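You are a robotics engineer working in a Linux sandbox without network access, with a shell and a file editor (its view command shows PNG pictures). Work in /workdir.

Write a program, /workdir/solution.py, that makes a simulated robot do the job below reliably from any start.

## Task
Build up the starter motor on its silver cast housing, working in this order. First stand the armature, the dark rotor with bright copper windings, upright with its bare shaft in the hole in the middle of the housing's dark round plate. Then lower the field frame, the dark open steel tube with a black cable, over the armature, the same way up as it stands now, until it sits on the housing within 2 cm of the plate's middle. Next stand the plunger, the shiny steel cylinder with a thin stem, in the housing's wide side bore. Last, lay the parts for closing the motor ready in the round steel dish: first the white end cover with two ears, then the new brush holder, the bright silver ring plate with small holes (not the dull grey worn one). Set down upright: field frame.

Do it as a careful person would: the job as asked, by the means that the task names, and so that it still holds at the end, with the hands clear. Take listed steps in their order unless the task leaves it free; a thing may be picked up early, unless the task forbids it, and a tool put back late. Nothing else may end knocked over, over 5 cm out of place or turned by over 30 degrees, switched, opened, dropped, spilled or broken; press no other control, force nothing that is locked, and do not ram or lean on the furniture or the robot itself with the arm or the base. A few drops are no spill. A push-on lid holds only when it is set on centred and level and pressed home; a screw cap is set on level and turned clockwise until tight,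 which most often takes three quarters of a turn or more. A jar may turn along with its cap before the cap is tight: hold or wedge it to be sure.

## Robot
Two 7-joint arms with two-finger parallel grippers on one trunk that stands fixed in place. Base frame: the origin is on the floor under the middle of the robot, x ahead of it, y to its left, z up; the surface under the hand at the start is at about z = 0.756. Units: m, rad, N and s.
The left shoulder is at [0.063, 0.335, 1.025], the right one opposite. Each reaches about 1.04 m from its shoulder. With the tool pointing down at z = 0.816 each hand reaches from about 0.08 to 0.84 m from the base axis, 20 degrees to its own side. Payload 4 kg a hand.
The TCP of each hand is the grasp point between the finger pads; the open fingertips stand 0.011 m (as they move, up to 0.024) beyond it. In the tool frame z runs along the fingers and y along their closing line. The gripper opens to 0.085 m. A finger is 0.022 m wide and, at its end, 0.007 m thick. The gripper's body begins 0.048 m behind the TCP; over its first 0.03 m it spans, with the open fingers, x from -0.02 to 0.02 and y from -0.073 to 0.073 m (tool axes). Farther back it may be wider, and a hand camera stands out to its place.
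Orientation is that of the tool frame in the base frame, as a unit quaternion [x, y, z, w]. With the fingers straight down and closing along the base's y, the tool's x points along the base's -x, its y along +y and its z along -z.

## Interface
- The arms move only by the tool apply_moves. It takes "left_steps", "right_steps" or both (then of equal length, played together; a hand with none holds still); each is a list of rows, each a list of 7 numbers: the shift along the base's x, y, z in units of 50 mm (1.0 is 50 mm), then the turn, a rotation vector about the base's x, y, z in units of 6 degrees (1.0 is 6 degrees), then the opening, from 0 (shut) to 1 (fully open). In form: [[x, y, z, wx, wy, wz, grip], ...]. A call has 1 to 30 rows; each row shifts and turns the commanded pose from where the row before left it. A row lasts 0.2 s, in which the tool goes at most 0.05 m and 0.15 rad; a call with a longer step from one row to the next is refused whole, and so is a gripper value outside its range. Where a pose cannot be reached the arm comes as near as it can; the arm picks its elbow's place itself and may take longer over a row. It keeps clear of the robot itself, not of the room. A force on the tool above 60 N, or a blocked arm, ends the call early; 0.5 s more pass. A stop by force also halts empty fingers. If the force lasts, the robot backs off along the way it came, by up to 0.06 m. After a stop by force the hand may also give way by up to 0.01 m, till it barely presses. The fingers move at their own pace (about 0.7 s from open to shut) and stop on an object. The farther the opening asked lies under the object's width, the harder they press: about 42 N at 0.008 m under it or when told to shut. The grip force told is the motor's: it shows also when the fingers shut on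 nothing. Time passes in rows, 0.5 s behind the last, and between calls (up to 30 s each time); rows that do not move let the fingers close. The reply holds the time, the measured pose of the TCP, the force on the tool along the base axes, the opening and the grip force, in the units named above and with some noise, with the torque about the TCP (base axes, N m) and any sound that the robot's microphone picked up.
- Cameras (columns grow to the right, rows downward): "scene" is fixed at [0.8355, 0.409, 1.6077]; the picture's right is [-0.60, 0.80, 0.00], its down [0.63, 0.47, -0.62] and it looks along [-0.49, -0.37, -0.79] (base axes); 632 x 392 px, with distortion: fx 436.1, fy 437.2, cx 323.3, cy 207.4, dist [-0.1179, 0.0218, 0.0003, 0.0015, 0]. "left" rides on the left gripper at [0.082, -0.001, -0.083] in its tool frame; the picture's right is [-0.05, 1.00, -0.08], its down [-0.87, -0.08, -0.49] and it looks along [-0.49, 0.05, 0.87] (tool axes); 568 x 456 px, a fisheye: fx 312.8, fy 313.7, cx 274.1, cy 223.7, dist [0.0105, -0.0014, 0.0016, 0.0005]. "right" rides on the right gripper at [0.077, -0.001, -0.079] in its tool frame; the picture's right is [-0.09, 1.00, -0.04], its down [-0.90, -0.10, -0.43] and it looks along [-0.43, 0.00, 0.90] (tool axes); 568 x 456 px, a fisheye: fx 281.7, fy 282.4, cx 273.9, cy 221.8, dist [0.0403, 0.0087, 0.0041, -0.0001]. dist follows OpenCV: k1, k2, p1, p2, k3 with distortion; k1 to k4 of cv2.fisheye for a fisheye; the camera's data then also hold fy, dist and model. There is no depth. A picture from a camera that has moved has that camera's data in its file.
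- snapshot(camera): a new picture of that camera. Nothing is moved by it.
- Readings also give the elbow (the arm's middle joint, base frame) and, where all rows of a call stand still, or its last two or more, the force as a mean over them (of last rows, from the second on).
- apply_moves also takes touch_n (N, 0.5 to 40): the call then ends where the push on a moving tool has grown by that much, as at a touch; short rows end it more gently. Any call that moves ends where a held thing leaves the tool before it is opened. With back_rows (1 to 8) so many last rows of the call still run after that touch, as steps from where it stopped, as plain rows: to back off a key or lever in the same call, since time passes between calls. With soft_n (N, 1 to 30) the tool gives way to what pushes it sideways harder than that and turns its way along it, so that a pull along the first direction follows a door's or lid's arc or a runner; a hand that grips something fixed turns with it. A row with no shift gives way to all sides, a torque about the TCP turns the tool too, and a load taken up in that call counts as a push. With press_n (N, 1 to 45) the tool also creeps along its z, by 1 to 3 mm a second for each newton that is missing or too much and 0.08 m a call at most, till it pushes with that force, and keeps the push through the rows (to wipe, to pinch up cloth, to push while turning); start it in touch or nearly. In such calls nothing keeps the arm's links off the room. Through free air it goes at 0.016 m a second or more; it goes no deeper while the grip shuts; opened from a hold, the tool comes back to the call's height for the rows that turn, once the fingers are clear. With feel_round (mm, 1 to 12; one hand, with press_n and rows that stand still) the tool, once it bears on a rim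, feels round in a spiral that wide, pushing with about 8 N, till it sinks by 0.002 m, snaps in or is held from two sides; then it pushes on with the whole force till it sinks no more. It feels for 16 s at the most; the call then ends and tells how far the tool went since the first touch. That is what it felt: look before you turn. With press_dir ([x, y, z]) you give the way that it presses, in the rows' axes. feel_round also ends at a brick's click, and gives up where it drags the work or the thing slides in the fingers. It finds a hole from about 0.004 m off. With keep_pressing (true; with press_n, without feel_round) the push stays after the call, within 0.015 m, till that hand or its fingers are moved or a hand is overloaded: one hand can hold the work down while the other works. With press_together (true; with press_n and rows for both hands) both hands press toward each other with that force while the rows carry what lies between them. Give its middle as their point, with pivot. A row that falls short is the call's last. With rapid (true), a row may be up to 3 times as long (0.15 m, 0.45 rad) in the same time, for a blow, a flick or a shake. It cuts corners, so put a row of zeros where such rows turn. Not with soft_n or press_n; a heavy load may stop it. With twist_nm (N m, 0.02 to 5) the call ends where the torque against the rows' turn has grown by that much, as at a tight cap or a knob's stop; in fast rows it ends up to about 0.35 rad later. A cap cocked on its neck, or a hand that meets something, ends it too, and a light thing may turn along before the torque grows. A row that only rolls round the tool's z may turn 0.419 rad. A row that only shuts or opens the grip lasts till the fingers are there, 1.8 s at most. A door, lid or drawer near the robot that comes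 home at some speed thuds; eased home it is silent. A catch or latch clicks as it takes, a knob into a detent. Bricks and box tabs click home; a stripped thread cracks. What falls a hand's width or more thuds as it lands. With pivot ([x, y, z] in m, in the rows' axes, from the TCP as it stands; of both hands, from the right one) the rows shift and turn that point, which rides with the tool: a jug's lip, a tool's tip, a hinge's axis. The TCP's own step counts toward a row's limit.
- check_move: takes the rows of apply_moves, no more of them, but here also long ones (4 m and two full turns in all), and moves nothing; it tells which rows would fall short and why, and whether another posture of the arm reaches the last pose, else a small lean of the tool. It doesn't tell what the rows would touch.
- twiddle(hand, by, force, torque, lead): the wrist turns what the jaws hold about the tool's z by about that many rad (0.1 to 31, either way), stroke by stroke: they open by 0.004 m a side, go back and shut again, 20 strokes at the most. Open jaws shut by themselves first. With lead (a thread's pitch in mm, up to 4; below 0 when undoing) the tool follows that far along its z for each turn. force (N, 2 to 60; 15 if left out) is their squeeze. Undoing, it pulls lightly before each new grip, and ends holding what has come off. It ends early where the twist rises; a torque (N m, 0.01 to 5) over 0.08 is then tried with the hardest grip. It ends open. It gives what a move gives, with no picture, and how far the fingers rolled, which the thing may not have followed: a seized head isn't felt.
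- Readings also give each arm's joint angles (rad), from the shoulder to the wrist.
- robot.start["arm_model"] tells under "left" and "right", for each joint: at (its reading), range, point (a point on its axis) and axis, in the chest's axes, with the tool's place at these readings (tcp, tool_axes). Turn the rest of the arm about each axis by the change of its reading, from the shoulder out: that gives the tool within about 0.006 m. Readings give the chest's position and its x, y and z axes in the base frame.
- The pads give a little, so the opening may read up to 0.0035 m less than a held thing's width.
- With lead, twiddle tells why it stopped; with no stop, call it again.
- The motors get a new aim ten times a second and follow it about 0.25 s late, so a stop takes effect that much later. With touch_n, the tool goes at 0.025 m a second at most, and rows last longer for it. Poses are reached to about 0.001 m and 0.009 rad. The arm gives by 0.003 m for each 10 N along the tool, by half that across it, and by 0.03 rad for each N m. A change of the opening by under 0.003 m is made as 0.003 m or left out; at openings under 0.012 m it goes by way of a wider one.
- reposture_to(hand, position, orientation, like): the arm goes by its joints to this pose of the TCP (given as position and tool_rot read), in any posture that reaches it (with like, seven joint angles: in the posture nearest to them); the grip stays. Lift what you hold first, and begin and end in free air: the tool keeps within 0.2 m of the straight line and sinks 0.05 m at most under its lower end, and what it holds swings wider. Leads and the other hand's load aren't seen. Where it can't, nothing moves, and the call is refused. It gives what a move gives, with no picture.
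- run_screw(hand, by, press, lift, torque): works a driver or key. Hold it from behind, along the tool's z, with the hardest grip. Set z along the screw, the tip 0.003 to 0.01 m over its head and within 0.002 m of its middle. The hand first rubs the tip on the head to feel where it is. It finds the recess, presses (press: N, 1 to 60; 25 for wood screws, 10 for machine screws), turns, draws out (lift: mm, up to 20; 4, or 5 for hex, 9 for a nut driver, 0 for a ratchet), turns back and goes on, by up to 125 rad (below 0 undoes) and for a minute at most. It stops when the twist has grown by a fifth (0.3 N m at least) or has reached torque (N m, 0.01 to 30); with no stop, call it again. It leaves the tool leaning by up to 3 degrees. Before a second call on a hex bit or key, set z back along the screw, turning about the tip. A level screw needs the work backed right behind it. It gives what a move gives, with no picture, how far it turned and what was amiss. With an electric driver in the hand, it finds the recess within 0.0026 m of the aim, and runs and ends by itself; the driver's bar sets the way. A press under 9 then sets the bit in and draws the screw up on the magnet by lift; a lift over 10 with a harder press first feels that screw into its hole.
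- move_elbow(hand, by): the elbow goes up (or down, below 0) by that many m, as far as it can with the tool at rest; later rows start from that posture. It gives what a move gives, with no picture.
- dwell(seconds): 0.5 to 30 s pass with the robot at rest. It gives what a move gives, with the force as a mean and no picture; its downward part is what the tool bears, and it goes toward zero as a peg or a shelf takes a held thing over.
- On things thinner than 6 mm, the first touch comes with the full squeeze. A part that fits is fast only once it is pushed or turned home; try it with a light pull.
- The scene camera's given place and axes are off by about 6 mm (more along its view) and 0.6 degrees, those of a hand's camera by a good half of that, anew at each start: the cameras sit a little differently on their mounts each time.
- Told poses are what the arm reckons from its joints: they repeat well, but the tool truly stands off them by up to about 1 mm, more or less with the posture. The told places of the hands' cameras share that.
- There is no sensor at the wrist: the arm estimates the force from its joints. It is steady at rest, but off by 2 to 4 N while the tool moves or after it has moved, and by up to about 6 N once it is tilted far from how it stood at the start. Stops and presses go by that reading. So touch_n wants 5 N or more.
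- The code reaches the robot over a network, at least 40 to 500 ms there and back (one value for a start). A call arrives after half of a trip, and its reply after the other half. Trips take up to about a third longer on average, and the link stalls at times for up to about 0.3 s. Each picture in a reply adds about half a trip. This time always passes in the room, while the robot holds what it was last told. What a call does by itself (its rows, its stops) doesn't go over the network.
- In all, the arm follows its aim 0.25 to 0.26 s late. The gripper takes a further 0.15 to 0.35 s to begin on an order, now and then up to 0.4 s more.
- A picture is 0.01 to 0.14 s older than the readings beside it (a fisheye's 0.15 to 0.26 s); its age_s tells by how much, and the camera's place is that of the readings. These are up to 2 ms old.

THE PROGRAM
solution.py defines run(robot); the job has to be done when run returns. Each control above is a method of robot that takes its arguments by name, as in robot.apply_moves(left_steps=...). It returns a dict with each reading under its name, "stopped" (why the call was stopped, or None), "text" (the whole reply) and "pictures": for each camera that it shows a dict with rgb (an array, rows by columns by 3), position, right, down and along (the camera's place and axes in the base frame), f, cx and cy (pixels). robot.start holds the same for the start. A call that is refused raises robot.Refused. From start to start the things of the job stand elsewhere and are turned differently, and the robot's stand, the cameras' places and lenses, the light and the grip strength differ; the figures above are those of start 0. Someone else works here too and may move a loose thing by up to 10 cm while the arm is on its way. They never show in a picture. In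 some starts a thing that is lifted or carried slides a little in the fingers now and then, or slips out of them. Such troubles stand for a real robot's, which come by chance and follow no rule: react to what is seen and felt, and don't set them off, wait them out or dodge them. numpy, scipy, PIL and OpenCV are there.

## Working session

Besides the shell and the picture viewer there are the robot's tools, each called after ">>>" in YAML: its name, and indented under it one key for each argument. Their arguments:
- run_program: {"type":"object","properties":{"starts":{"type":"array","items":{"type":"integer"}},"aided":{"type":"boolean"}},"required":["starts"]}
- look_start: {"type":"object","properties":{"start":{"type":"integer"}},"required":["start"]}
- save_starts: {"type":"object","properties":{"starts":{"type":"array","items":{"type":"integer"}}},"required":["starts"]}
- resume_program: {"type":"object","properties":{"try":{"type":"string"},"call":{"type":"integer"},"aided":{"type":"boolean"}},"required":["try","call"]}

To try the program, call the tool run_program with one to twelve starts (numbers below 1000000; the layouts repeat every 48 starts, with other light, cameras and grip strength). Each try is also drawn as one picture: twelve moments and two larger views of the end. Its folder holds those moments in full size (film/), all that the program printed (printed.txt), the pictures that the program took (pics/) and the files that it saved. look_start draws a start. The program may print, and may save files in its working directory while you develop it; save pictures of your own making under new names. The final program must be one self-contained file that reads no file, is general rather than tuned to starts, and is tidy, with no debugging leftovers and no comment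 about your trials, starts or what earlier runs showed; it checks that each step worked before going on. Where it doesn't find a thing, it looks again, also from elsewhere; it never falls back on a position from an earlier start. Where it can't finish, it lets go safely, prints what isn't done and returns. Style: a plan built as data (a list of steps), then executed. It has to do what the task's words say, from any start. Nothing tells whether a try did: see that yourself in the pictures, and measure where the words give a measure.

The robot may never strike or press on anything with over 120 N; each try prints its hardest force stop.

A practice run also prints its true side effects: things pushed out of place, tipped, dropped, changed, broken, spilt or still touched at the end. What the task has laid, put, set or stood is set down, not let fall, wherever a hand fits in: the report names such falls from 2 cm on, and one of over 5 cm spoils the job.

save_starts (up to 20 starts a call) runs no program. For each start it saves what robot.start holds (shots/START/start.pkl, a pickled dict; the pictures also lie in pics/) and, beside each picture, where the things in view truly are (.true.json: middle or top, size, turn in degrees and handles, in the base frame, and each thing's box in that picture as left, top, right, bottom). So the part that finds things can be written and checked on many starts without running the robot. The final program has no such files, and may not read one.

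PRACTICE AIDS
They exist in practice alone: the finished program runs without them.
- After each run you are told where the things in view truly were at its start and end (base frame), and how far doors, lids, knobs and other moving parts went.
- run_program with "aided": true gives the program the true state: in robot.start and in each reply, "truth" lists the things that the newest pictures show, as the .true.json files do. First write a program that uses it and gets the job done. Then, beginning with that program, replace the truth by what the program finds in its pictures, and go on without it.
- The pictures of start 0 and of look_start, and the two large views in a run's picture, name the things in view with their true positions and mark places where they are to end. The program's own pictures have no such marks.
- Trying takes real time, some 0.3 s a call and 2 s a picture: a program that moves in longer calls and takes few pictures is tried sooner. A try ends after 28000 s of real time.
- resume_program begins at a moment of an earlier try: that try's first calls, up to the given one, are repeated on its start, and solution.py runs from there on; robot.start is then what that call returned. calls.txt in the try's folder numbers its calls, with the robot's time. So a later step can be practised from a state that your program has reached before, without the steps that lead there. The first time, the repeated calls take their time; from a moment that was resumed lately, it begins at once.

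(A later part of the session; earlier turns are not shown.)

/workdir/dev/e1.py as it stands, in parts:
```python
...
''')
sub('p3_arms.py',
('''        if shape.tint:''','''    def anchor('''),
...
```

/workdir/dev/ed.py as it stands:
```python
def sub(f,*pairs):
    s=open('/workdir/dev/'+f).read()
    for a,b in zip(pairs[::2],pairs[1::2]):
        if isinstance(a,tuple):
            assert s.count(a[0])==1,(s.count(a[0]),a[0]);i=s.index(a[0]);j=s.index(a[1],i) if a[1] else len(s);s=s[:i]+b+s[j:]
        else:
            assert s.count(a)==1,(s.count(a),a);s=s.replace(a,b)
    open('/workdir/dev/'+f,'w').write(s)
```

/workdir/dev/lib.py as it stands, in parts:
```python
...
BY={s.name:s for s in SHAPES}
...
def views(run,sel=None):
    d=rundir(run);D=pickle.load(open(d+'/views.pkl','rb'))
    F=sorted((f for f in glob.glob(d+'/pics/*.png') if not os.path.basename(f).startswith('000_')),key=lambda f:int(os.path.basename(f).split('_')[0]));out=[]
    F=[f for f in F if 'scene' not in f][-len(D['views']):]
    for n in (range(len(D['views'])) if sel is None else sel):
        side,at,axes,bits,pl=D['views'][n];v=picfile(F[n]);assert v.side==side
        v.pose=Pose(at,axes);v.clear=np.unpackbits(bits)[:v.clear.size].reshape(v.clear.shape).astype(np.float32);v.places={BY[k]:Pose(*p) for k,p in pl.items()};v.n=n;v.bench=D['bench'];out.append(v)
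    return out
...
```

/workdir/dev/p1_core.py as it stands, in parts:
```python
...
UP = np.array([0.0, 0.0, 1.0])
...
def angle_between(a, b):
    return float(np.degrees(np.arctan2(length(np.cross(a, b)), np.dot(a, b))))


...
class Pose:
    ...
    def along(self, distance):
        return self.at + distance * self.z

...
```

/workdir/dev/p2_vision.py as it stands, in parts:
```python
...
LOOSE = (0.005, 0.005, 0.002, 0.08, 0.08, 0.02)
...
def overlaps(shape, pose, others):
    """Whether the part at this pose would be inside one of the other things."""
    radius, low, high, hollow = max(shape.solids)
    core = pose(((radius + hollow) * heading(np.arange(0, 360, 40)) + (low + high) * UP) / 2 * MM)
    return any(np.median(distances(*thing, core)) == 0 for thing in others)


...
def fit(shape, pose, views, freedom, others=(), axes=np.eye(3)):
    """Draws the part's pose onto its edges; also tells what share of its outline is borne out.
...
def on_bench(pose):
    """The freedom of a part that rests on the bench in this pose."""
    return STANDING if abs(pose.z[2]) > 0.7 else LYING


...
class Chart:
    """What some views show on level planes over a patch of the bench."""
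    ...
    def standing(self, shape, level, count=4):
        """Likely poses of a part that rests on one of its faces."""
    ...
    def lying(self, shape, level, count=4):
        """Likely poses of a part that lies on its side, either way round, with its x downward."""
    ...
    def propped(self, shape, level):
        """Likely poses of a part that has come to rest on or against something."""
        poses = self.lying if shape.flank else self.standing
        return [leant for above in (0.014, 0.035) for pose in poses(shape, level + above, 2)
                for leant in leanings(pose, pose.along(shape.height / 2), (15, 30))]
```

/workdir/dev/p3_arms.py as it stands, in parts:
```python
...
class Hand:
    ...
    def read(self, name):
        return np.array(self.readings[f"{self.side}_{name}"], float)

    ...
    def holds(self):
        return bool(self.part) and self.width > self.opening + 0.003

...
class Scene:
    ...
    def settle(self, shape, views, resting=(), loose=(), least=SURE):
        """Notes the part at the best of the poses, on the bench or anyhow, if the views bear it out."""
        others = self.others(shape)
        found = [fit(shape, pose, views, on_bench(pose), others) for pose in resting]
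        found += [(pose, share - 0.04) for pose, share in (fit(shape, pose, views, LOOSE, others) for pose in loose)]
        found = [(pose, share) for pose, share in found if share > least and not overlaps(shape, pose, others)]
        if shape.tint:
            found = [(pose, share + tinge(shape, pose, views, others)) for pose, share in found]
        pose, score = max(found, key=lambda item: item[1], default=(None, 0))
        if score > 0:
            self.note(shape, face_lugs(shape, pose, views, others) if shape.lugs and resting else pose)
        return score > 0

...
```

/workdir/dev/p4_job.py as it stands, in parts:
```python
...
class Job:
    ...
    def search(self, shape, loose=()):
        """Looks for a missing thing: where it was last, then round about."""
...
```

```bash
cd /workdir/dev; awk '/GRIP end cover left 0/{p=1} /STEP 4/{p=0} p' ../runs/046_start135/log.txt | grep -v " look" | sed 's/  */ /g; s/\[ /[/g' | cut -c1-165 | head -42; grep -h "fall\|ERROR" ../runs/046_start135/log.txt
```

```text
 432.3 GRIP end cover left 0 180 210 [565.8 256.8 827.5] z[-6.8 -0.1 -56.9] x-46 0.1s
 432.3 confirm end cover [0.49] [-0.5 -1.2 -0. ]
 432.3 TRUTH end cover [0.594, 0.285, 0.788] 163.0 180 [0.769, 0.807]
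 434.0 l 5 [568.5 258.3 875.8] z[-6.9 0.1 -56.9] x-46 F [-0.8 -0.2 0.6] w33.9 e5/58 
 437.2 l 13 T [565.6 255.4 827.8] z[-6.9 -0.5 -56.9] x-46 F [-1.3 -0.8 0.7] w33.9 e6/56 
 438.3 l 3 [565.6 255.4 828. ] z[-6.2 -0.4 -57. ] x-45 F [-1.1 -1.8 0.9] w33.9 e6/56 
 440.1 l 4 [565.7 255.4 828.1] z[-6.5 0.2 -56.9] x-45 F [-0.5 -2. 0. ] w11.9 e6/56 
 442.1 l 4 [565.7 255.5 827.1] z[-6.5 0.2 -56.9] x-45 F [-0.5 -0.6 -0.2] w3.8 e6/56 
 444.6 l 10 [565.5 255.6 857.8] z[-6.6 0. -56.9] x-45 F [-0.4 0.3 -2.4] w3.5 e6/57 
 450.3 l 25 [480.1 -0.5 1147.8] z[0. -57.3 0. ] x0 F [-0.6 -1.9 -0.6] w3.5 e34/43 foot [519.8 -10.5 1147.8] z[-0.5 -57.3 0. ] x-0 
 455.5 r 21 [518.9 -122.5 1148.1] z[0.6 57.3 -0.1] x166 F [2.3 -0.3 -2.3] w64.4 e5/61 
 455.5 hold [0. -39.7 10. ] z[0. 0.5 57.3] x-30 -> [-0.9 -39.8 19.2] z[3.3 0.4 57.2] x-30 [0.56, 0.55, 0.48, 0.4, 0.38, 0.38]
 455.5 TRUTH end cover [0.52, -0.039, 1.149] -169.0 86 [1.079, 1.218]
 461.3 r 14 T [518.7 -66.8 1148.9] z[0.3 57.2 -3.3] x99 F [3.1 -0.2 -2.7] w64.4 e5/62 
 463.0 r 4 [518.8 -66.7 1148.9] z[0.5 57.2 -3.2] x98 F [3. -0.2 -2.7] w42.3 e5/62 
 464.8 r 4 [519.3 -67.2 1149. ] z[0.4 57.2 -3.3] x97 F [5.6 -1.8 -2. ] w34.3 e5/62 
 466.2 l 4 [479.9 -0.1 1147.7] z[-0.1 -57.3 -0. ] x180 F [-0.2 -2.3 -1. ] w8.0 e34/43 
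 468.1 l 4 [479.9 -0.1 1147.7] z[-0.1 -57.3 -0. ] x180 F [-0.3 -2.2 -0.9] w33.9 e34/43 
 470.5 l 9 [480. 64.5 1147.7] z[0.1 -57.3 0. ] x-180 F [1.2 -2.2 -0.5] w33.9 e34/44 
 475.3 l 21 [393.1 535.1 1135.4] z[0.2 -0.3 -57.3] x-0 F [-0.1 -1.4 -0.3] w33.9 e6/68 
 484.4 r 28 [479.4 149.8 881.7] z[0.2 0.3 -57.3] x0 F [-1.4 1.3 -1.6] w33.6 e6/52 foot [480. 150.5 833.8] z[-0.2 -0.2 57.3] x-30 
 488.1 r 15 T [479.6 149.3 822. ] z[0.2 0.3 -57.3] x0 F [-0.6 1.1 -0.7] w33.6 e6/50 foot [480.2 150. 774.1] z[-0.2 -0.2 57.3] x-30 
 490.6 r 17 T [479.5 150.3 817.7] z[0.7 0.1 -57.3] x-0 F [-0.2 2. -1.6] w33.6 e6/49 foot [480.5 150.8 769.8] z[-0.7 0. 57.3] x-30 touch
 492.5 r 4 [479.6 150.2 817.7] z[0. 0.3 -57.3] x-0 F [-0.2 2.1 -1.1] w37.4 e6/49 
 494.5 r 4 [479.6 150.2 817.7] z[0. 0.3 -57.3] x-0 F [-0.2 2.1 -1.1] w63.7 e6/49 
 496.9 r 9 [479.5 149.5 882.2] z[0.1 0.3 -57.3] x-0 F [-1. 1. -1.8] w63.7 e5/52 
 496.9 SEARCH end cover
 503.3 r 26 [389.3 -535.4 1135. ] z[0.1 -0.2 -57.3] x0 F [-1.5 2.7 -1. ] w63.7 e6/68 
 511.2 l 20 [420.2 60.4 1087.1] z[-0.1 0.1 -57.3] x-120 F [-0.4 0. 0.4] w85.1 e7/66 
 515.5 l 17 [570.7 89.9 1087.3] z[0. -0. -57.3] x-30 F [-0.9 -1.3 1. ] w85.1 e2/60 
 519.9 l 17 [541.2 242.4 1086.9] z[-0. 0.3 -57.3] x60 F [0.4 -0.7 -0.1] w85.1 e1/65 
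 519.9 settle grease tin False [0.0, 0.0, 0.0, 0.0, 0.0, 0.0] 0.0s
 519.9 settle end cover [477. 151.5 768.5] z[0. -0. 57.3] x156 [0.82, 0.82, 0.81, 0.81, 0.81, 0.81] 9.1s
 519.9 TRUTH end cover [0.479, 0.15, 0.788] 157.0 0 [0.769, 0.807]
 519.9 fall 1
 532.7 l 13 [392.9 535. 1135.4] z[-0.1 0. -57.3] x-0 F [-0.1 -0.8 0.9] w85.1 e5/68 
 540.4 l 17 [477.1 151.9 881. ] z[-0.1 0.1 -57.3] x-24 F [-0.7 0.4 0. ] w64.4 e4/63 
 540.4 GRIP end cover left 31 0 180 [477. 151.5 816. ] z[-0. 0. -57.3] x-24 0.5s
 540.4 confirm end cover [0.85] [0.3 -0.2 -0. ]
 540.4 TRUTH end cover [0.479, 0.15, 0.788] 157.0 0 [0.769, 0.807]
 542.1 l 5 [477.9 151.3 864.7] z[0. 0.1 -57.3] x-24 F [0. 0.3 -0.5] w64.4 e5/62 
 545.5 l 13 T [478.3 151.3 816.7] z[0.2 -0.4 -57.3] x-24 F [0.1 0.1 1.3] w64.4 e5/60 
 393.5 ERROR armature 0.07
 393.5 ERROR field frame 0.3
 393.5 ERROR plunger 0.14
 414.1    fall -796
 519.9    fall 1
 571.8 ERROR end cover 0.13
 571.8    fall 1
 615.8 ERROR brush holder 0.42
 615.8    fall 3
```

View /workdir/runs/046_start135/film.png

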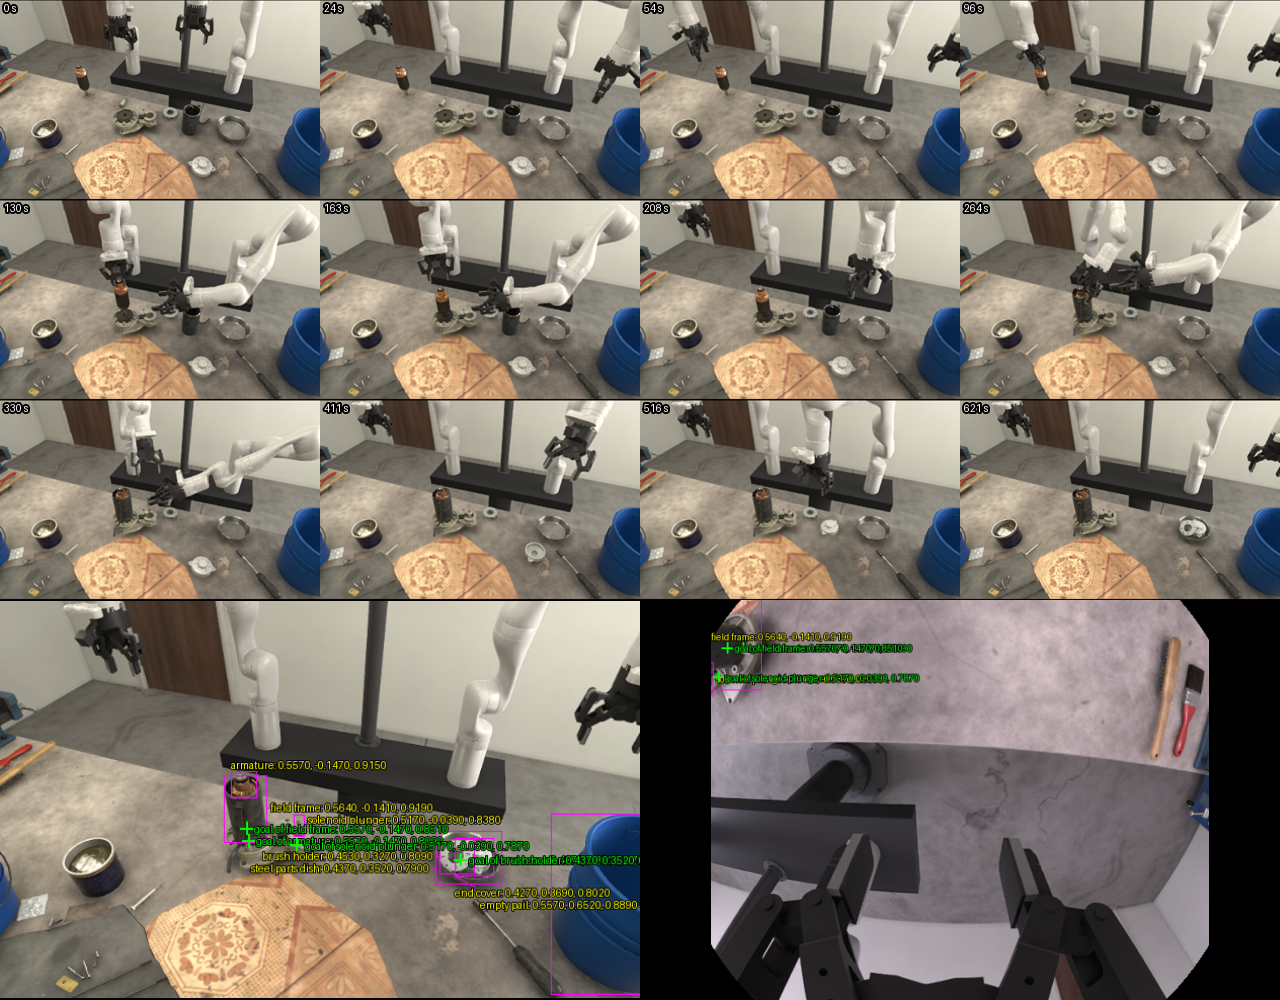

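```bash
cd /workdir/dev; python3 - <<'E'
from ed import sub
sub('p3_arms.py',"self.opening + 0.003","self.opening + 0.002","share - 0.04","share - 0.04")
E
cat > t34.py <<'E'
from mock import *
import re
# every search in recent logs: best resting against best loose
for d in sorted(glob.glob('/workdir/runs/0*/log.txt')):
    run=d.split('/')[-2]
    if run[:3] not in ('032','034','035','036','038','044','045','046') or run=='038_start120': continue
    L=open(d).read().split('\n');looks=[];name=None;k=0
    for i,l in enumerate(L):
        if m:=re.search('SEARCH (.*)',l): name=m[1]
        if 'GRIP' in l: name=None
        if m:=re.search(r'look (\d+)',l): looks.append(int(m[1]))
        if name and f'settle {name}' in l and 'TRUTH' in L[i+1] and (k:=k+1)<4:
            n=[float(x) for x in re.findall(r'-?[\d.]+',L[i+1])];c=np.array(n[1:4]);sh=BY[name]
            V=views(run,looks[-3:]);b=V[0].bench;o=[(s,p) for s,p in V[0].places.items() if s is not sh];ch=Chart(V,c[:2]-.12,c[:2]+.12)
            R=ch.standing(sh,b,2)+(ch.lying(sh,b,2) if sh.flank else []);out=[]
            for C,F in ((R,None),(ch.propped(sh,b),LOOSE)):
                f=[fit(sh,p,V,F or on_bench(p),o) for p in C];p,s=max([x for x in f if not overlaps(sh,x[0],o)],key=lambda x:x[1]);out.append(f"{s:.2f} dz{(p.along(sh.height/2)-c)[2]*1000:3.0f} t{angle_between(p.z,UP):3.0f}")
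            print(run,name,f'h{(c[2]-b)*1000:.0f} t{n[5]:.0f}',*out,sep=' | ',flush=True)
E
python3 t34.py
```

```text
032_start5 | brush holder | h10 t180 | 0.83 dz -1 t180 | 0.75 dz  9 t164
034_start20 | armature | h54 t114 | 0.35 dz-26 t 90 | 0.61 dz -0 t116
035_start102 | end cover | h19 t0 | 0.87 dz -0 t  0 | 0.88 dz  1 t  2
035_start102 | end cover | h19 t0 | 0.81 dz -0 t  0 | 0.80 dz  3 t  1
035_start102 | brush holder | h10 t0 | 0.98 dz -1 t  0 | 0.98 dz -0 t  0
035_start103 | armature | h105 t0 | 0.78 dz -1 t  0 | 0.31 dz-42 t121
035_start103 | brush holder | h8 t0 | 0.98 dz  1 t  0 | 0.98 dz 18 t176
035_start103 | brush holder | h8 t0 | 0.98 dz  1 t  0 | 0.98 dz  2 t  1
035_start105 | brush holder | h9 t0 | 0.98 dz  1 t  0 | 0.98 dz 17 t177
035_start107 | end cover | h19 t0 | 0.82 dz -0 t  0 | 0.83 dz  0 t  1
036_start110 | end cover | h19 t0 | 0.80 dz -0 t  0 | 0.82 dz  2 t  3
036_start113 | end cover | h19 t0 | 0.83 dz -0 t  0 | 0.80 dz  4 t  2
036_start58 | end cover | h19 t0 | 0.84 dz -0 t  0 | 0.86 dz  0 t  2
038_start125 | armature | h105 t0 | 0.78 dz -0 t  0 | 0.36 dz-38 t122
038_start125 | armature | h105 t0 | 0.77 dz -0 t  0 | 0.37 dz-43 t124
038_start126 | end cover | h19 t0 | 0.80 dz  0 t  0 | 0.83 dz  0 t  2
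038_start128 | end cover | h19 t0 | 0.80 dz  0 t  0 | 0.81 dz  3 t  2
038_start128 | brush holder | h9 t0 | 0.98 dz  1 t  0 | 0.98 dz 18 t178
038_start128 | brush holder | h9 t0 | 0.98 dz  1 t  0 | 0.98 dz  1 t  0
044_start120 | armature | h29 t90 | 0.65 dz -0 t 90 | 0.64 dz  5 t 84
044_start120 | armature | h29 t90 | 0.63 dz -0 t 90 | 0.62 dz  1 t 90
044_start120 | armature | h29 t90 | 0.69 dz -0 t 90 | 0.58 dz  4 t 89
045_start129 | armature | h28 t90 | 0.59 dz  1 t 90 | 0.48 dz  9 t 89
045_start129 | end cover | h32 t0 | 0.36 dz-13 t180 | 0.69 dz  1 t  2
045_start132 | end cover | h18 t0 | 0.84 dz  1 t  0 | 0.85 dz  2 t  1
045_start134 | end cover | h19 t0 | 0.78 dz -0 t  0 | 0.79 dz  3 t  3
045_start135 | field frame | h68 t0 | 0.78 dz -1 t  0 | 0.75 dz -1 t  0
045_start135 | end cover | h19 t180 | 0.84 dz -1 t180 | 0.86 dz  3 t179
045_start135 | end cover | h19 t180 | 0.86 dz -1 t180 | 0.91 dz  4 t179
045_start136 | end cover | h19 t0 | 0.81 dz -1 t  0 | 0.80 dz  2 t  2
045_start137 | armature | h105 t0 | 0.74 dz -0 t  0 | 0.36 dz-60 t130
045_start137 | end cover | h18 t0 | 0.81 dz  1 t  0 | 0.84 dz  1 t  2
045_start137 | brush holder | h9 t0 | 0.98 dz  1 t  0 | 0.98 dz  2 t  1
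046_start135 | end cover | h19 t180 | 0.71 dz -1 t180 | 0.86 dz  8 t171
046_start135 | end cover | h19 t0 | 0.82 dz -1 t  0 | 0.82 dz -0 t  0
```

```bash
cd /workdir/dev; ls; wc -l p*.py; cat build.sh; cat p3_arms.py
```

```text
build.sh
c6.pkl
common.py
d6.pkl
d7.pkl
e.py
e1.py
ed.py
explore1.py
explore2.py
explore3.py
lib.py
lugs.pkl
lying.pkl
mock.py
moves.sh
old
p1_core.py
p2_vision.py
p3_arms.py
p4_job.py
p9_debug.py
pecks.sh
resume.sh
sheet.py
show.py
smoke.py
sum.sh
surveys.pkl
t1.py
t10.py
t11.py
t12.py
t13.py
t14.py
t15.py
t15a.py
t16.py
t17.py
t18.py
t19.py
t2.py
t20.py
t21.py
t22.py
t23.py
t24.py
t25.py
t26.py
t27.py
t28.py
t29.py
t3.py
t30.py
t31.py
t32.py
t33.py
t34.py
t4.py
t5.py
t6.py
t7.py
t8.py
t9.py
x_block.py
x_feel.py
x_piv.py
x_pl.py
x_pl2.py
x_q.py
x_resume.py
  257 p1_core.py
  343 p2_vision.py
  333 p3_arms.py
  566 p4_job.py
   73 p9_debug.py
 1572 total
#!/bin/sh
cd /workdir/dev
cat p1_core.py p2_vision.py p3_arms.py p4_job.py $1 $2 > /workdir/solution.py
python3 -c "exec(open('/workdir/solution.py').read().split('# ---- development')[0])" && wc -l /workdir/solution.py


# ---------------------------------------------------------------- arms

def fingertip_reach(width):
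    """How far the fingertips stand beyond the TCP at this opening."""
    return 0.024 - 0.013 * (width / Hand.OPEN) ** 2.5


def gripper_bodies(width):
    """Corners of the gripper's convex pieces in the tool frame, at this opening."""
    half, tip = width / 2, fingertip_reach(width)
    finger = list(product((-0.013, 0.013), (half - 0.002, half + 0.012), (tip - 0.04, tip + 0.002)))
    knuckle = list(product((-0.015, 0.015), (half, half + 0.029), (tip - 0.06, tip - 0.039)))
    link = [(x, y, z) for x in (-0.02, 0.02)
            for y, z in ((half, tip - 0.041), (half + 0.014, tip - 0.04), (0.004, -0.085), (0.076, -0.085))]
    palm = list(product((-0.034, 0.034), (-0.04, 0.04), (-0.09, -0.068)))
    return [np.array(piece) * [1, side, 1] for piece in (finger, knuckle, link, palm) for side in (1, -1)]


def hand_balls(width):
    """Balls (mm, tool frame) that cover the gripper at this opening, its camera and the wrist."""
    half, tip = width / 2 / MM, fingertip_reach(width) / MM
    finger = [(7, half + 4, tip - 4, 4), (5, half + 6, tip - 20, 7), (7, half + 12, tip - 46, 13)]
    return ([(sx * x, sy * y, z, r) for x, y, z, r in finger for sx in (1, -1) for sy in (1, -1)]
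            + [(0, side * (0.6 * half + 28), -62, 21) for side in (1, -1)]
            + [(0, 0, -108, 43), (0, 0, -160, 47), (0, 0, -210, 47), (0, 0, -260, 50),
               (80, 0, -88, 25), (60, 0, -125, 30), (60, 0, -180, 48)])


class Hand:
    """One arm with its gripper, its camera and the part that it holds."""

    OPEN = 0.085
    ROW_TIME = 0.2

    def __init__(self, robot, side, readings):
        self.robot, self.side, self.readings = robot, side, readings
        chest = Pose(np.array(readings["chest position"]), np.array(readings["chest axes"]).T)
        model = readings["arm_model"][side]
        joints = chest([*model["point"][1::2], model["tcp"]])
        self.shoulder, self.links = joints[0], np.linalg.norm(np.diff(joints, axis=0), axis=1)
        self.sign = np.sign(self.shoulder[1])
        self.home = Pose(self.shoulder + [0.33, 0.2 * self.sign, 0.11], attitude(0))
        self.mount = self.pose.inverse() @ View(readings["pictures"][side], side).told
        self.correction = Pose(np.zeros(3))
        self.opening = self.OPEN
        self.other = None  # the other hand
        self.part = None  # the shape that it holds
        self.grip = None  # how it took that part
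        self.source = None  # where that part was before
        self.hold = None  # that part's pose in the tool frame
        self.claims = []  # tool poses that the other hand has to leave room for

    def read(self, name):
        return np.array(self.readings[f"{self.side}_{name}"], float)

    @property
    def pose(self):
        return Pose(self.read("position"), Rotation.from_quat(self.read("tool_rot")).as_matrix())

    @property
    def width(self):
        return max(float(self.read("gripper_width")), 0.0)

    @property
    def holds(self):
        return bool(self.part) and self.width > self.opening + 0.002

    @property
    def load(self):
        """The pose of the part that it holds."""
        return self.pose @ self.hold

    @property
    def at_home(self):
        return length(self.pose.at - self.home.at) < 0.02

    def look(self):
        picture = self.robot.snapshot(camera=self.side)["pictures"][self.side]
        view = View(picture, self.side, self.correction)
        for corners in gripper_bodies(self.width):
            view.blank(self.pose(corners))
        view.blank_balls(self.other.balls())
        return view

    def aiming(self, target, axes, distance):
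        """The tool pose at which the camera has target in the middle of its picture."""
        return Pose(target - axes @ self.mount.along(distance), axes)

    def joints(self, pose):
        """Where the elbow, held high, and the wrist are with the tool at this pose."""
        upper, fore, hand = self.links
        wrist = pose.along(-hand)
        span, way = length(wrist - self.shoulder), unit(wrist - self.shoulder)
        ahead = (span ** 2 + upper ** 2 - fore ** 2) / (2 * span)
        above = np.sqrt(max(upper ** 2 - ahead ** 2, 1e-4))
        return self.shoulder + ahead * way + above * unit(UP - way[2] * way), wrist

    def balls(self, pose=None, width=None):
        """Balls that cover the whole arm: as it stands, or with the tool at this pose and opening."""
        elbow, wrist = self.joints(pose) if pose else (self.read("elbow"), self.pose.along(-self.links[2]))
        arm = [*np.linspace(wrist, elbow, 4), *np.linspace(elbow, self.shoulder, 5)[1:], self.shoulder - 0.1 * UP]
        return np.vstack([(pose or self.pose).balls(hand_balls(width or self.width)), [(*at, 0.062) for at in arm]])

    def strain(self, pose, weight=0):
        """How near to their limits (1) the stretch, the wrist's bend and twist and the shoulder's torque are."""
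        elbow, wrist = self.joints(pose)
        forearm, reach = wrist - elbow, wrist - self.shoulder
        twist = angle_between(np.cross(reach, UP), swing(pose.z, forearm) @ pose.axes[:, 1])
        levers = (np.array([elbow, wrist, pose.at]) - self.shoulder) @ heading(bearing(reach))
        torque = levers @ [19.5, 19.5, 10.8 + weight]
        return np.abs([length(reach) - 0.495, angle_between(forearm, pose.z), twist, torque]) / [0.23, 114, 165, 35.5]

    def coordinates(self, pose):
        """Position, lean and yaw, such that going straight between two keeps the wrist in range."""
        lean = swing(-UP, pose.z)
        outward = bearing(pose.along(-0.15) - self.shoulder)
        yaw = outward + wrap(bearing((lean.T @ pose.axes)[:, 0]) - outward)
        return np.concatenate([pose.at, Rotation.from_matrix(lean).as_rotvec(degrees=True), [yaw]])

    def between(self, start, goal, step, turn_step, eased=False):
        """Poses on the way to goal, at most step (m) and turn_step (degrees) apart."""
        first = self.coordinates(start)
        way = self.coordinates(goal) - first
        count = max(length(way[:3]) / step, length(way[3:]) / turn_step)
        paces = np.ones(max(int(np.ceil(count)), 1))
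        if eased and count > 0.4:
            paces = np.concatenate([[0.5], paces[1:], [0.5]])
        return [Pose(c[:3], Rotation.from_rotvec(c[3:6], degrees=True).as_matrix() @ attitude(c[6]))
                for c in first + np.outer(np.cumsum(paces) / paces.sum(), way)]

    def rows(self, goals, step, turn_step, eased):
        rows, last = [], self.pose
        for goal in goals:
            for here in self.between(last, goal, step, turn_step, eased):
                spin = Rotation.from_matrix(here.axes @ last.axes.T).as_rotvec(degrees=True)
                rows.append([*((here.at - last.at) / 0.05).tolist(), *(spin / 6).tolist(), self.opening / self.OPEN])
                last = here
        return rows

    def still(self, count):
        return [[0.0] * 6 + [self.opening / self.OPEN]] * count

    def play(self, rows, **options):
        """Runs the rows; gives why they were stopped, if they were."""
        for first in range(0, len(rows), 30):
            try:
                reply = self.robot.apply_moves(**{f"{self.side}_steps": rows[first:first + 30]}, **options)
            except self.robot.Refused as refusal:
                raise Trouble(f"a move was refused: {refusal}") from refusal
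            self.readings.update(reply)
            if self.part and not self.holds and np.any(np.array(rows)[:, :6]):
                raise Trouble(f"the {self.part.name} has slipped from the fingers")
            if reply["stopped"]:
                return reply["stopped"]
        return None

    def reaches(self, *goals):
        step = 0.04
        while len(rows := self.rows(goals, step, 300 * step, eased=False)) > 30:
            step *= 1.3
        try:
            reply = self.robot.check_move(**{f"{self.side}_steps": rows})
        except self.robot.Refused:
            return False
        return f"{self.side} hand would fall short" not in reply

    def go(self, *goals, speed=0.2):
        """Moves through free air and makes sure of arriving."""
        for way in (goals, goals[-1:], goals[-1:]):
            rows = self.rows(way, speed * self.ROW_TIME, min(8.0, 3.0 + 25 * speed), eased=True)
            if stopped := self.play(rows + self.still(2)):
                raise Trouble(stopped)
            if self.pose.near(goals[-1], 0.005, 4):
                return
            if not self.pose.near(goals[-1], 0.025, 45):
                break
        raise Trouble(f"the {self.side} arm fell short of its aim")

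    def feel(self, goal, force, speed=0.02):
        """Moves slowly till something pushes back with that force; tells whether something did."""
        return bool(self.play(self.rows([goal], speed * self.ROW_TIME, 1.0, eased=False), touch_n=force))

    def spiral(self, size):
        """Presses down lightly and feels round, up to size (mm) to the sides, till the load sinks."""
        self.play(self.still(3), press_n=8, press_dir=[0, 0, -1], feel_round=size)

    def unwind(self):
        """Brings the arm home in its plain posture, by its joints, if it is not there or they have wandered."""
        outward = np.radians(bearing(self.home.at - self.shoulder))
        plain = np.array([-outward, 0.15, 0, 1.4, 0, 1.6, outward])
        if not self.at_home:
            self.play(self.rows([self.pose.at_height(self.home.at[2])], 0.02, 8, eased=True) + self.still(2))
        if self.pose.at[2] < self.home.at[2] - 0.06:
            raise Trouble(f"the {self.side} arm does not come clear")
        if not self.at_home or np.abs(self.read("joint angles") - plain).max() > 0.6:
            with suppress(self.robot.Refused):
                self.readings.update(self.robot.reposture_to(
                    hand=self.side, position=self.home.at.tolist(), like=plain.tolist(),
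                    orientation=Rotation.from_matrix(self.home.axes).as_quat().tolist()))

    def set_opening(self, width, rows=4):
        self.opening = float(np.clip(width, 0.0, self.OPEN))
        self.play(self.still(rows))

    def close_on(self, shape):
        """Shuts the fingers, the last bit gently, and makes sure that they have the part by the grip meant."""
        self.set_opening((self.grip.width + 6) * MM)
        self.set_opening((self.grip.width - 15) * MM)
        if not self.grip.fits(self.width):
            raise Trouble(f"the fingers did not close on the {shape.name}")


# ---------------------------------------------------------------- the bench and what is on it

WORK_AREA = (0.28, -0.72), (1.0, 0.68)


class Scene:
    """The bench and the things of the job, as they were last seen."""

    CLUTTER_HEIGHT = 0.27

    def __init__(self, hands):
        self.hands = hands
        self.bench = 0.756
        self.places = {}
        self.missed = {}  # where the things that have gone missing were before
        self.seats = {}  # what the parts that are in place rest in
        self.pail = np.zeros(3)  # x, y and radius
        self.free = np.zeros(2)  # the stretch of y that the job takes up; clutter may stand beyond it

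    def others(self, *shapes):
        """All things but these, resting or held, with their poses."""
        loads = {hand.part: hand.load for hand in self.hands if hand.part}
        return [(shape, pose) for shape, pose in {**self.places, **loads}.items() if shape not in shapes]

    def note(self, shape, pose):
        """Notes where the thing is; what rests in it has come along."""
        before = self.missed.pop(shape, self.places.get(shape))
        for part, seat in self.seats.items():
            if seat is shape and part in self.places:
                self.places[part] = self.places[part].shifted(pose.at - before.at)
        self.places[shape] = pose
        self.free = np.array([min(self.free[0], pose.at[1] - 0.14), max(self.free[1], pose.at[1] + 0.14)])

    def forget(self, *shapes):
        self.missed.update({shape: self.places.pop(shape) for shape in shapes if shape in self.places})

    def settle(self, shape, views, resting=(), loose=(), least=SURE):
        """Notes the part at the best of the poses, on the bench or anyhow, if the views bear it out."""
        others = self.others(shape)
        found = [fit(shape, pose, views, on_bench(pose), others) for pose in resting]
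        found += [(pose, share - 0.04) for pose, share in (fit(shape, pose, views, LOOSE, others) for pose in loose)]
        found = [(pose, share) for pose, share in found if share > least and not overlaps(shape, pose, others)]
        if shape.tint:
            found = [(pose, share + tinge(shape, pose, views, others)) for pose, share in found]
        pose, score = max(found, key=lambda item: item[1], default=(None, 0))
        if score > 0:
            self.note(shape, face_lugs(shape, pose, views, others) if shape.lugs and resting else pose)
        return score > 0

    def anchor(self, views, shape):
        """Shifts each view so that it shows this thing just where it is noted."""
        for view in views:
            seen, share = fit(shape, self.places[shape], [view], STANDING, [*self.others(shape), *self.missed.items()])
            if share > SURE:
                view.pose = view.pose.shifted(self.places[shape].at - seen.at)

    def spot(self, shape, chart, loose=()):
        """Looks for the part all over the chart, and notes it if it is there."""
        poses = chart.standing(shape, self.bench) if shape.marks else []
        poses += chart.lying(shape, self.bench) if shape.flank else []
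        if shape is BORE and PLATE in self.places:
            poses = [p for p in poses if abs(length(p.at - self.places[PLATE].at) - BORE_FROM_PLATE) < 0.01]
        propped = chart.propped(shape, self.bench) if loose else []
        return self.settle(shape, chart.views, poses, [*loose, *propped])

    def gaps(self, hand, balls, skip=()):
        """How far each ball is from the bench, the parts, the pail, the other arm and where unknown things may stand.

        That is to both sides of the job, and anywhere while a thing is missing.
        """
        points, (x, y, z), other = balls[:, :3], balls[:, :3].T, hand.other
        arms = [other.balls(pose) + [0, 0, 0, 0.02] for pose in (None, *other.claims)]
        lumps = np.vstack([pose.balls(shape.lumps) for shape, pose in self.places.items()] + arms)
        inside = np.zeros_like(y) if self.missed else np.minimum(y - self.free[0], self.free[1] - y)
        above = z - self.bench - self.CLUTTER_HEIGHT
        unknown = np.max([inside, WORK_AREA[0][0] - x, above, balls[:, 3] + 0.008], 0)
        pail = np.maximum(np.hypot(x - self.pail[0], y - self.pail[1]) - self.pail[2] - 0.008, above)
        gaps = [z - self.bench, (cdist(points, lumps[:, :3]) - lumps[:, 3]).min(1), pail, unknown]
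        gaps += [distances(shape, pose, points) for shape, pose in self.places.items() if shape not in skip]
        return np.min(gaps, 0) - balls[:, 3]

    def free_spot(self, hand):
        """The clearest of the places on the bench that both hands reach."""
        spots = np.array(list(product((0.48, 0.42), np.linspace(0.15, -0.15, 7), [self.bench + 0.1], [0])))
        return spots[np.argmax(self.gaps(hand, spots)), :3] - 0.1 * UP

    def cost(self, hand, pose, width, skip=(), weight=0):
        """How awkward this tool pose is; infinite where it is out of reach or runs into anything but skip."""
        strain = hand.strain(pose, weight)
        if strain.max() > 1:
            return np.inf
        balls = hand.balls(pose, width)
        gaps = self.gaps(hand, balls, skip)
        if gaps.min() < -0.005:
            return np.inf
        effort = np.sum(0.3 * strain ** 2 + 2 * strain ** 8) + 30 * max(strain[3] - 0.94, 0)
        return effort + np.sum(np.maximum(1 - gaps / balls[:, 3], 0) ** 2) + 20 * (gaps.min() < 0)

    def room(self, hand, pose):
        """The least gap round the arm and its load at this pose; below 0 where it is out of reach."""
        if hand.strain(pose).max() > 1.03:
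            return -1.0
        balls = [hand.balls(pose, max(hand.opening, hand.width))]
        if hand.part:
            rims = [(*point[:2], z, 10) for radius, *ends in hand.part.solids for z in ends
                    for point in radius * heading(np.arange(0, 360, 45))]
            balls.append((pose @ hand.hold).balls([*rims, *hand.part.lumps]))
        return self.gaps(hand, np.vstack(balls)).min()

    def route(self, hand, goal, least=0.005):
        """The lowest way to goal that keeps the arm and its load well clear of everything."""
        start, routes = hand.pose, []
        for z in np.arange(min(start.at[2], goal.at[2], self.bench + 0.4), self.bench + 0.52, 0.025):
            ends = [pose.at_height(max(z, pose.at[2])) for pose in (start, goal)]
            routes.append((min(self.room(hand, pose) for pose in hand.between(*ends, 0.02, 8)), [*ends, goal]))
            if routes[-1][0] > 0.02:
                break
        room, route = max(routes, key=lambda item: item[0])
        return route if room > least else None
```

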